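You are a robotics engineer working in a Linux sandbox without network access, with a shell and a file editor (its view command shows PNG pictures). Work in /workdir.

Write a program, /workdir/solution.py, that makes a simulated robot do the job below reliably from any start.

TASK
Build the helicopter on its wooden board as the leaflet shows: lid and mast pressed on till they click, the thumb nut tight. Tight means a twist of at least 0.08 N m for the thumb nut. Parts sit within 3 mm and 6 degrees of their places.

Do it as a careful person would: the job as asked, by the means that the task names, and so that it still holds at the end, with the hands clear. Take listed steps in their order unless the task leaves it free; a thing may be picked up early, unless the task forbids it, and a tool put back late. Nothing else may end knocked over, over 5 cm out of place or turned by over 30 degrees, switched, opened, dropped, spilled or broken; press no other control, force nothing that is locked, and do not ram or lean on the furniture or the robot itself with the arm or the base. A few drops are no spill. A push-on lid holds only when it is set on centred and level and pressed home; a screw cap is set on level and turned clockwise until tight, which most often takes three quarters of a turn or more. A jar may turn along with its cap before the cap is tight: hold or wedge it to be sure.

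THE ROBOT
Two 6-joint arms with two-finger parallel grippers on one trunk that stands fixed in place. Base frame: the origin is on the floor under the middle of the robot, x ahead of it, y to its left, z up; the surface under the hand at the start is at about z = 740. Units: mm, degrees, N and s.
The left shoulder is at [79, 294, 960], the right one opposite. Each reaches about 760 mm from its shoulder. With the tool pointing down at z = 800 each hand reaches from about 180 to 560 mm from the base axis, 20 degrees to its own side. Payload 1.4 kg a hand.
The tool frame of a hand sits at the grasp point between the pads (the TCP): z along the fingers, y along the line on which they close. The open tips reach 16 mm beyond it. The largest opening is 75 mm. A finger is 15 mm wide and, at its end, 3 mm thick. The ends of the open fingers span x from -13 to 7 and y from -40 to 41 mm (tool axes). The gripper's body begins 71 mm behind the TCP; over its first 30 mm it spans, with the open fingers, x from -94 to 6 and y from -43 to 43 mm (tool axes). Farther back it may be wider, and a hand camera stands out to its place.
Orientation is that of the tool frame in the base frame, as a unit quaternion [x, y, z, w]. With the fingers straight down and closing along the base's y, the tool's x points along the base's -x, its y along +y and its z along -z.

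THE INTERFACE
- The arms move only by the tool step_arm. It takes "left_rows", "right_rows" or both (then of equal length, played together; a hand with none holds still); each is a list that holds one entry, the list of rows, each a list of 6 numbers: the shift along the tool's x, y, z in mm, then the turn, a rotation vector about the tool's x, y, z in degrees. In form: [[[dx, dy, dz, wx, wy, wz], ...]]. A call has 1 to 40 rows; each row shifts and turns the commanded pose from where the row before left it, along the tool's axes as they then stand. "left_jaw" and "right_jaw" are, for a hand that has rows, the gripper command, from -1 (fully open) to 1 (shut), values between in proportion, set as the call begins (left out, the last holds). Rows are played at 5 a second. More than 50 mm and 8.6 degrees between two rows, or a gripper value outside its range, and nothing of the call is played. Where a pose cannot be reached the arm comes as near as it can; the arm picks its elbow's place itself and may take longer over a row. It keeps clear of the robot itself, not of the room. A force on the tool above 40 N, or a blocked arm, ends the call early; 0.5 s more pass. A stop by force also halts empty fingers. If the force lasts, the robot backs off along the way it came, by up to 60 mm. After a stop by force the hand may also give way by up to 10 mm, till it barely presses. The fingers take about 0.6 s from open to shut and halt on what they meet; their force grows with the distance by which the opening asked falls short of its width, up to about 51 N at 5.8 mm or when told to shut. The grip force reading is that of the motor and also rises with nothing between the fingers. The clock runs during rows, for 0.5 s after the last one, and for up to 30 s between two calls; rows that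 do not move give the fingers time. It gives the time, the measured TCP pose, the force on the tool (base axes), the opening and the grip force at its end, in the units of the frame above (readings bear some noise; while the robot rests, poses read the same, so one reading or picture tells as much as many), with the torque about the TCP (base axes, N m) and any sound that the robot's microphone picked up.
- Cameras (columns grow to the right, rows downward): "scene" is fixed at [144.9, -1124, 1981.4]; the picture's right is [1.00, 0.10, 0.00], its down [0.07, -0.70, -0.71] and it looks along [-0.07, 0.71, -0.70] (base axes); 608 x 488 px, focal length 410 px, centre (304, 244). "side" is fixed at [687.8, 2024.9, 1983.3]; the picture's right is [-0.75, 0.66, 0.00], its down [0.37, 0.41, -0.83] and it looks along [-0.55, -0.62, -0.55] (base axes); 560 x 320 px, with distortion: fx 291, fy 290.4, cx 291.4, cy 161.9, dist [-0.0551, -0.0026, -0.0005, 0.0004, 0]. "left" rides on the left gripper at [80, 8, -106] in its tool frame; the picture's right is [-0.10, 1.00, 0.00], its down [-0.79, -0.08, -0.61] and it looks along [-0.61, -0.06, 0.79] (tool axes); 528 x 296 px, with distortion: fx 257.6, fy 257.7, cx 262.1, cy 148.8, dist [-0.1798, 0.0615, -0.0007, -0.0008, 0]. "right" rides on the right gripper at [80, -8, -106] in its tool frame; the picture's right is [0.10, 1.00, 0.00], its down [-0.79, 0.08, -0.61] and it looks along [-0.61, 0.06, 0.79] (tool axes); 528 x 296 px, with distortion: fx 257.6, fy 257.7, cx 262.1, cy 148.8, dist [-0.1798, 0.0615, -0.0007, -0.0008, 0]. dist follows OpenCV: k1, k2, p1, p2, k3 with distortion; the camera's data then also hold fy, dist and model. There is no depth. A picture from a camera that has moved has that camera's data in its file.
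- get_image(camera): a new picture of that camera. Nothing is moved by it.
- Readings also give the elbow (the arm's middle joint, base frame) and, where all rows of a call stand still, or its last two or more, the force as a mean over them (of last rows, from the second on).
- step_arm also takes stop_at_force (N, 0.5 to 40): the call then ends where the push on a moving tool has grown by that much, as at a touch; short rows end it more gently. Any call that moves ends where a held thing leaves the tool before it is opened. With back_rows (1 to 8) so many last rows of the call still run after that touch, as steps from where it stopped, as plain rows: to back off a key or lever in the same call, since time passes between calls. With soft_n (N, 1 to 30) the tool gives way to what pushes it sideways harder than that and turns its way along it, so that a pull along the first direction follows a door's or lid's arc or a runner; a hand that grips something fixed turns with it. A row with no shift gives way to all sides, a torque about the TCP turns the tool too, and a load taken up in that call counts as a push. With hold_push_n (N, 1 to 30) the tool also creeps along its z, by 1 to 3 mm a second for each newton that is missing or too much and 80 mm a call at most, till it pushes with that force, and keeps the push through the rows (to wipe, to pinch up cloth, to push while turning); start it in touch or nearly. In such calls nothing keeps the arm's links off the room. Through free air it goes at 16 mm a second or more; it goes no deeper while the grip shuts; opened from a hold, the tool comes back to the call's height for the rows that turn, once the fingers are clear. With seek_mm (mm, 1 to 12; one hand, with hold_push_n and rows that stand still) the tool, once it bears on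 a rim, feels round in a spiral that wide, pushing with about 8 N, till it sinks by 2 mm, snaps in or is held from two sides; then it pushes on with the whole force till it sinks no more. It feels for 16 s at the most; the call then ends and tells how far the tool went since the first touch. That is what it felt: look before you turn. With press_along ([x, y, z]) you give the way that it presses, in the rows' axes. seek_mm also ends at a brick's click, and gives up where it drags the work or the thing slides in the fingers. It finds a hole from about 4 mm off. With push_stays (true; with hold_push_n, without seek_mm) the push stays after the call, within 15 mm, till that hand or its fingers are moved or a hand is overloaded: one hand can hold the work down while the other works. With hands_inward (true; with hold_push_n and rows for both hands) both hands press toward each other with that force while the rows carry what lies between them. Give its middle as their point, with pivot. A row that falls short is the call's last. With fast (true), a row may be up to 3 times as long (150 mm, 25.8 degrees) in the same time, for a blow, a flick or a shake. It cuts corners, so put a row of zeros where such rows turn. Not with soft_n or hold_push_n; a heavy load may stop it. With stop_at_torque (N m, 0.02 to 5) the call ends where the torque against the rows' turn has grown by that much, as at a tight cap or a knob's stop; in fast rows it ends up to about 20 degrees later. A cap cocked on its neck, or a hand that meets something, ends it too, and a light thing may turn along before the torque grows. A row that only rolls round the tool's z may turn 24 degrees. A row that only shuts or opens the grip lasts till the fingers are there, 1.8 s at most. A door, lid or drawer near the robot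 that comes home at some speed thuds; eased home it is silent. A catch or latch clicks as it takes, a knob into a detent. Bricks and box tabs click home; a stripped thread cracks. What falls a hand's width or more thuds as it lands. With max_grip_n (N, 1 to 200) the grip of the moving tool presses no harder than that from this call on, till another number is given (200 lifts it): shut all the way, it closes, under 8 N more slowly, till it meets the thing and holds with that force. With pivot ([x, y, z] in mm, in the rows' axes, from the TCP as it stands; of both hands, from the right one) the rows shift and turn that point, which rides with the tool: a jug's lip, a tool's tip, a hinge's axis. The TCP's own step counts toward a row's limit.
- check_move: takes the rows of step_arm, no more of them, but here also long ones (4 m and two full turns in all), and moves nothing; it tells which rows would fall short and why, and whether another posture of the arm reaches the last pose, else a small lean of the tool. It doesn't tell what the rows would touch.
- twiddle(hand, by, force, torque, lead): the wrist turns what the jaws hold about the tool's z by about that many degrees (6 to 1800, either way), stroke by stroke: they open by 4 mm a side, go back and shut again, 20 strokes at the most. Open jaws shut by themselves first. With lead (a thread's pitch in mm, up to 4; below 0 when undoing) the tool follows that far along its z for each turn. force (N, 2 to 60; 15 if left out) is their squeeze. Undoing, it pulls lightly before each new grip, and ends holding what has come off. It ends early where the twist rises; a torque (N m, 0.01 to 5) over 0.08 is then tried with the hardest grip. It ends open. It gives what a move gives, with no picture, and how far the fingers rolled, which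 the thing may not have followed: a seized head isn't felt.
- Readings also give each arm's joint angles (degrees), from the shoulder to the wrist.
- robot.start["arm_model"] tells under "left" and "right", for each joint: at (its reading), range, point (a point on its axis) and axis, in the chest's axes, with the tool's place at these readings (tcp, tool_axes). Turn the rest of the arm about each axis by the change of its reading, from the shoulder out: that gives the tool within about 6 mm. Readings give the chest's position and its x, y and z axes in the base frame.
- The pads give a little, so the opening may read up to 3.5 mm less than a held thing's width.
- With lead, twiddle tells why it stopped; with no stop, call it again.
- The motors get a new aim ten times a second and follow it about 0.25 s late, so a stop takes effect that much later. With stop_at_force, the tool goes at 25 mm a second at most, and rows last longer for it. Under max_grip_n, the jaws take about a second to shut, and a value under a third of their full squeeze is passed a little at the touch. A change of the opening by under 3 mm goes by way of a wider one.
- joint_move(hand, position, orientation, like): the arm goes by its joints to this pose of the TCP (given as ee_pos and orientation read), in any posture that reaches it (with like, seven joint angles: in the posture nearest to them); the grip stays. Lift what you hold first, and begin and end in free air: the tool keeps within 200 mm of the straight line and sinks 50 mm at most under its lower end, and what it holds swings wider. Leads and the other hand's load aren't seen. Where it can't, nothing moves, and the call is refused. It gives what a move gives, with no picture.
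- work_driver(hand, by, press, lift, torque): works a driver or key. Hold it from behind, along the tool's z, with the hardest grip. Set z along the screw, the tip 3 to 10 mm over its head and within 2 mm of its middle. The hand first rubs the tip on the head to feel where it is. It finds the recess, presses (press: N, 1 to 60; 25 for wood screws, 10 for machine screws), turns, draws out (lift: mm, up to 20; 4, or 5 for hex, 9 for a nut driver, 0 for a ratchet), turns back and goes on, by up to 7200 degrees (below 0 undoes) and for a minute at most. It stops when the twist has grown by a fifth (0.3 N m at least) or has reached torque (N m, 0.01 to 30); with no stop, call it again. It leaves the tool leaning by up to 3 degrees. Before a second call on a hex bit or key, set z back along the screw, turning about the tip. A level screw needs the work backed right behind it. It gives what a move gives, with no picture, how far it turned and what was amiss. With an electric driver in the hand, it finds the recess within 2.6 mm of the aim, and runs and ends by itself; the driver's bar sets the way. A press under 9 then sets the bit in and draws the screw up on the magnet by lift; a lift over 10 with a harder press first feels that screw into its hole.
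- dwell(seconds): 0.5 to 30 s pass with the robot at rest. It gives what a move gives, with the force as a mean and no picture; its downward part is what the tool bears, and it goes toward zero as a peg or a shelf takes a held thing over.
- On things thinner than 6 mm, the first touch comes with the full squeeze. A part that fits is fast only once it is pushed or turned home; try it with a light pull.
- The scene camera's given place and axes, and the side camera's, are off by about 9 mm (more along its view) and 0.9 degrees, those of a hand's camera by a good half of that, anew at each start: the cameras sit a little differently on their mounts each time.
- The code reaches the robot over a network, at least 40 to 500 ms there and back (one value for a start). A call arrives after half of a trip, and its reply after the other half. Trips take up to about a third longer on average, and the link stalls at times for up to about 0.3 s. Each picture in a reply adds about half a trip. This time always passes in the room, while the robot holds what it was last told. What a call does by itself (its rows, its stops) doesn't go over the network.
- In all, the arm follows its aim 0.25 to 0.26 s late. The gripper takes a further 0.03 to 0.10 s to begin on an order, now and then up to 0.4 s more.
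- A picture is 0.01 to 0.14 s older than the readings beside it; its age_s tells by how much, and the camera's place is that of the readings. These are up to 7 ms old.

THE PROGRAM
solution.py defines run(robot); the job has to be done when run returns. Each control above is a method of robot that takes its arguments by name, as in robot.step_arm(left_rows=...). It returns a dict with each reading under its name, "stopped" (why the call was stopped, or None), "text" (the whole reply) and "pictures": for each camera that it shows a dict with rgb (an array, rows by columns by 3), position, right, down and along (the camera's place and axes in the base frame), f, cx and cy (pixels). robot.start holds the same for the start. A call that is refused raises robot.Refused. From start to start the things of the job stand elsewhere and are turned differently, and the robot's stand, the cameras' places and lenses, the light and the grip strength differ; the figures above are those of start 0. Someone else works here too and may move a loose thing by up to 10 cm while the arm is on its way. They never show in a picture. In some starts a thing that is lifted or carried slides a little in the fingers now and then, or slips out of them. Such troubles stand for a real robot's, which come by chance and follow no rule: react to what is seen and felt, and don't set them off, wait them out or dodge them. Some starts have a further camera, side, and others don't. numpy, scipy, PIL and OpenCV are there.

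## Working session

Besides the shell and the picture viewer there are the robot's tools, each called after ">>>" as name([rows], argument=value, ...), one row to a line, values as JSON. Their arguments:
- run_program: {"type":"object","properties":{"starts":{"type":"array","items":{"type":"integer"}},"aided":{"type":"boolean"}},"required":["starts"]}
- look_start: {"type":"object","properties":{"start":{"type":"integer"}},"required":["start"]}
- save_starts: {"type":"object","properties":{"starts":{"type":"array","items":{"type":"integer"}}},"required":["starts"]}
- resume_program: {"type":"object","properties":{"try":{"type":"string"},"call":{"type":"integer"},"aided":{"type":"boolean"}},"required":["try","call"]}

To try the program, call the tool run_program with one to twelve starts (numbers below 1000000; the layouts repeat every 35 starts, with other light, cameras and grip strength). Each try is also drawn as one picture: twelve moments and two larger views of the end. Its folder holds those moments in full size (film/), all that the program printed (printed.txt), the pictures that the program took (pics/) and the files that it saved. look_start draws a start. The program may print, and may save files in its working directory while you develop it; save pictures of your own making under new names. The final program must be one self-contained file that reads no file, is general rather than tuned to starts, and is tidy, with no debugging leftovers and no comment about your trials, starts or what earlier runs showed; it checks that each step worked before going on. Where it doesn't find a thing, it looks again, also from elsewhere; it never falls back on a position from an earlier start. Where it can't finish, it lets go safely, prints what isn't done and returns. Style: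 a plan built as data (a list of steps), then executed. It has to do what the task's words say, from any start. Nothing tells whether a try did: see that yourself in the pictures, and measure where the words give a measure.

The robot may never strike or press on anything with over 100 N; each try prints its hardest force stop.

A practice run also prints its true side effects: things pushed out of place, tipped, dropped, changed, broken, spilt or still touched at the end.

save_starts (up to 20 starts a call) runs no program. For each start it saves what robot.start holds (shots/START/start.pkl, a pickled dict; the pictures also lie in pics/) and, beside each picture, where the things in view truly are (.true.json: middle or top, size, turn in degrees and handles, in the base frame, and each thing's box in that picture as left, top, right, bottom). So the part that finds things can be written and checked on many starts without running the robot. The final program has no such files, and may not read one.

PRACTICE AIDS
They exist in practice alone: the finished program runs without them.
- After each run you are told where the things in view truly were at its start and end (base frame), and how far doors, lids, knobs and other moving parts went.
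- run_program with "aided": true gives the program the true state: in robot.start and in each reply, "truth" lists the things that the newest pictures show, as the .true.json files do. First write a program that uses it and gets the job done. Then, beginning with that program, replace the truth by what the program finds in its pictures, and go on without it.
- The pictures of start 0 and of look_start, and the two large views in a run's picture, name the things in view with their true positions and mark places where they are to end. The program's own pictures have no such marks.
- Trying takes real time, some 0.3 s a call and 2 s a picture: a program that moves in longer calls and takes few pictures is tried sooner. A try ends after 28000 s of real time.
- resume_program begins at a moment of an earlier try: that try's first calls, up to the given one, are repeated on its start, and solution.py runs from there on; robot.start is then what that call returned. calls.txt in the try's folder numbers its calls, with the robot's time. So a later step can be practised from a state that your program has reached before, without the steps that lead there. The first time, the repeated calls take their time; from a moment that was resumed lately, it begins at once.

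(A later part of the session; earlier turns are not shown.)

View /workdir/tmp/m.png

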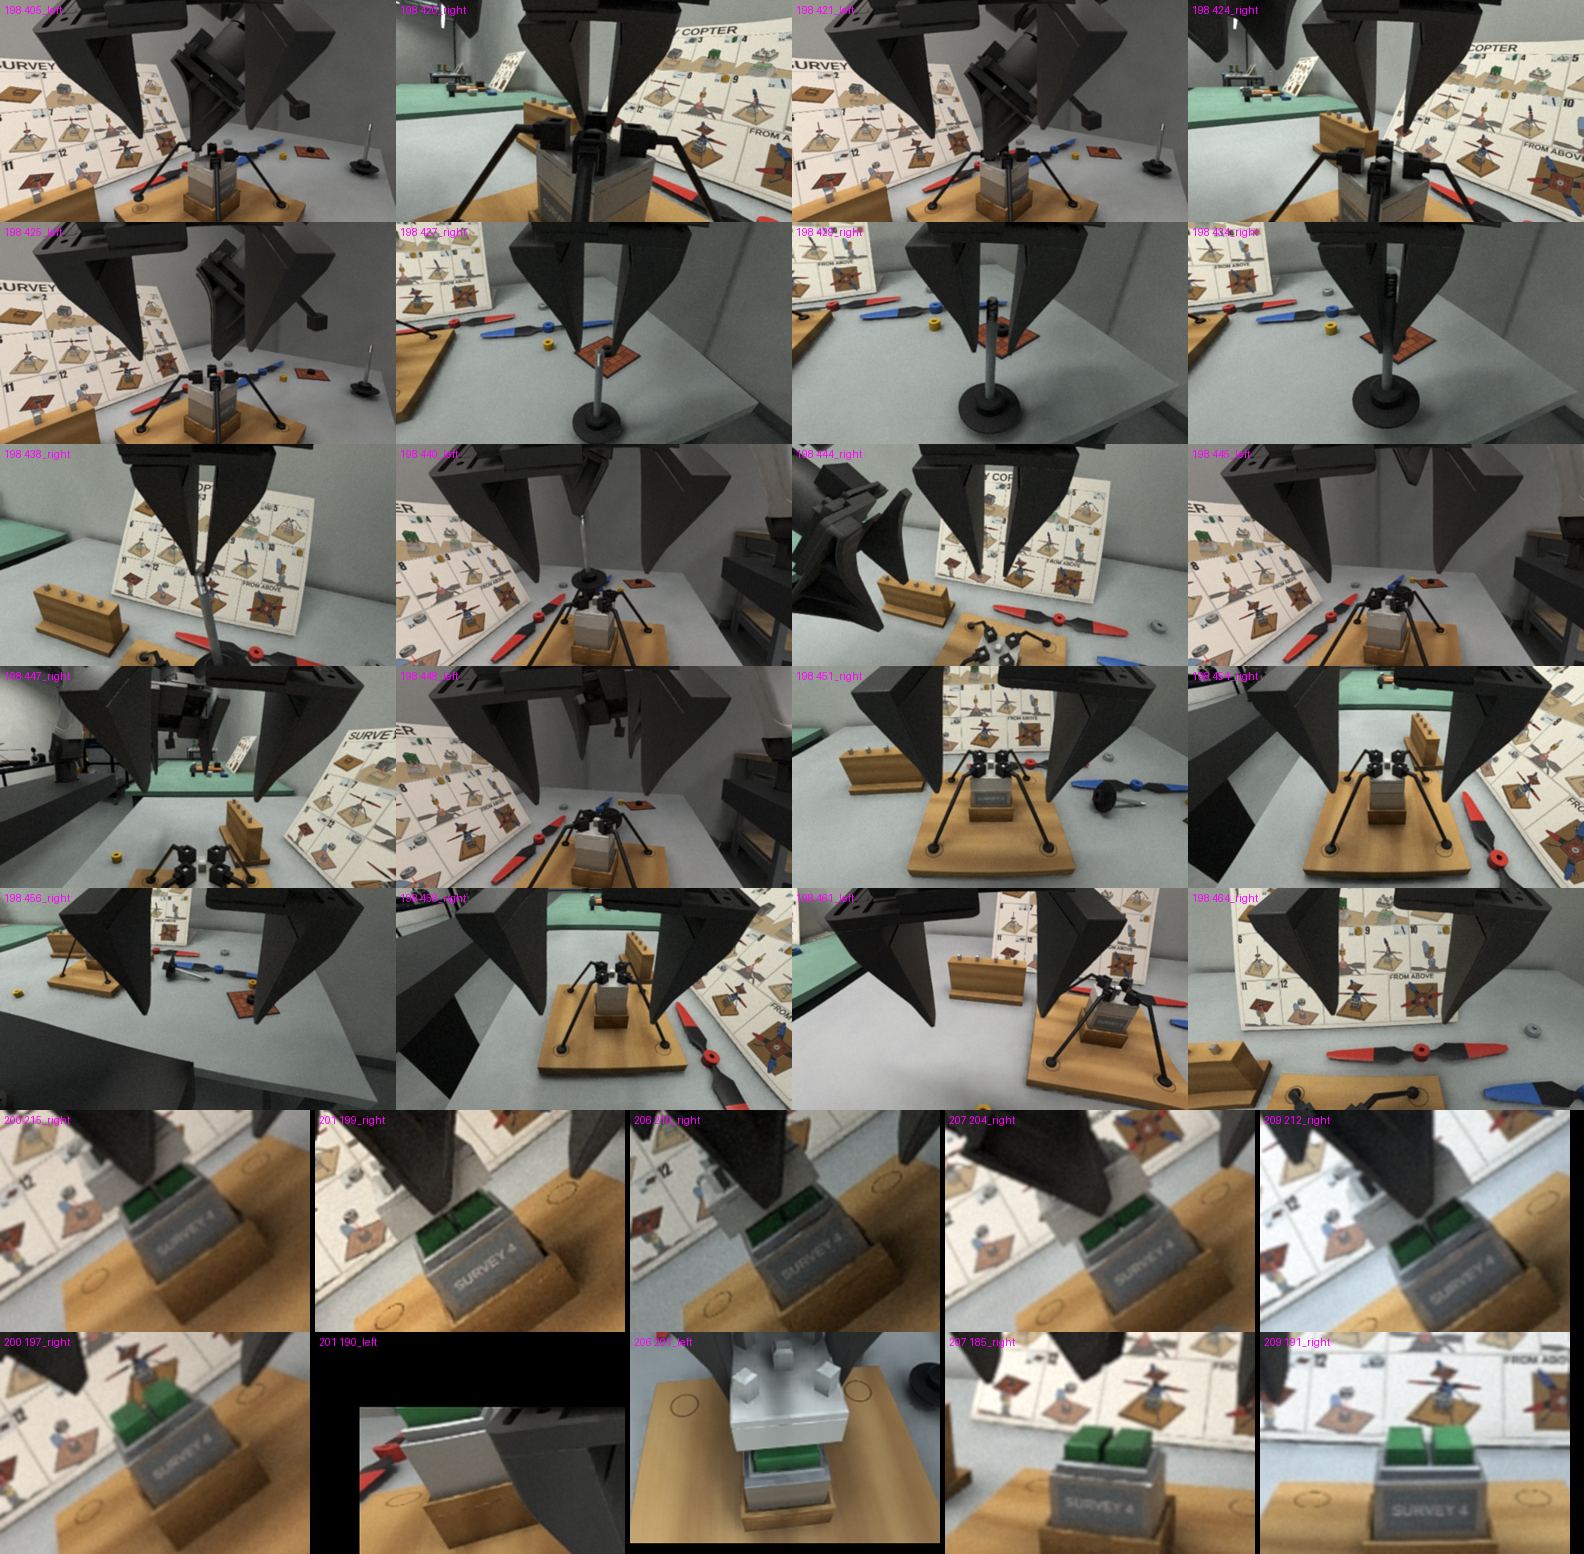

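```bash
cd /workdir && cmp solution.py runs/026_start207/solution.py && echo "solution.py is the file that ran the last batch"; grep -n -i -E "open\(|pickle|truth|debug|TODO|trial|batch|start [0-9]|imwrite|\.save\(" solution.py; grep -n "print(" solution.py | cut -c1-140
```

```text
solution.py is the file that ran the last batch
1188:    def trial(self, arm, thing, expected, leeway):
1195:        fit = self.trial(arm, thing, thing.T, carry(pose(-thing.shape.middle)) * (0.8, 0.8, 0.8, 0.3, 0.3, 0.5))
1967:    held = bench.trial(arm, thing, thing.T, leeway / 4)
1969:        fits = [bench.trial(arm, thing, shifted(thing.T, distance * down), leeway) for distance in (4, 10, 16, 22)]
1972:            print(f"The {thing.name} has slid in the jaws.")
2219:            print(f"The {self.thing.name} was held up {height:.1f} mm above its place.")
2258:            print(f"The {thing.name} does not show in its place, " + ("nor elsewhere." if seated else "but on the table."))
2285:            print(f"Trouble: {slip}.")
2489:            print(f"Trouble: {trouble}.")
2501:            print(f"Trouble: {trouble}.")
2510:                print("Not done:", ", ".join(f"{action.__name__} the {step.part}" for action, step in PLAN[number:]))
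2513:    print("The helicopter is built." if bench.latched() >= step.clicks else "Not done: the lid or the mast has not clicked home.")
```

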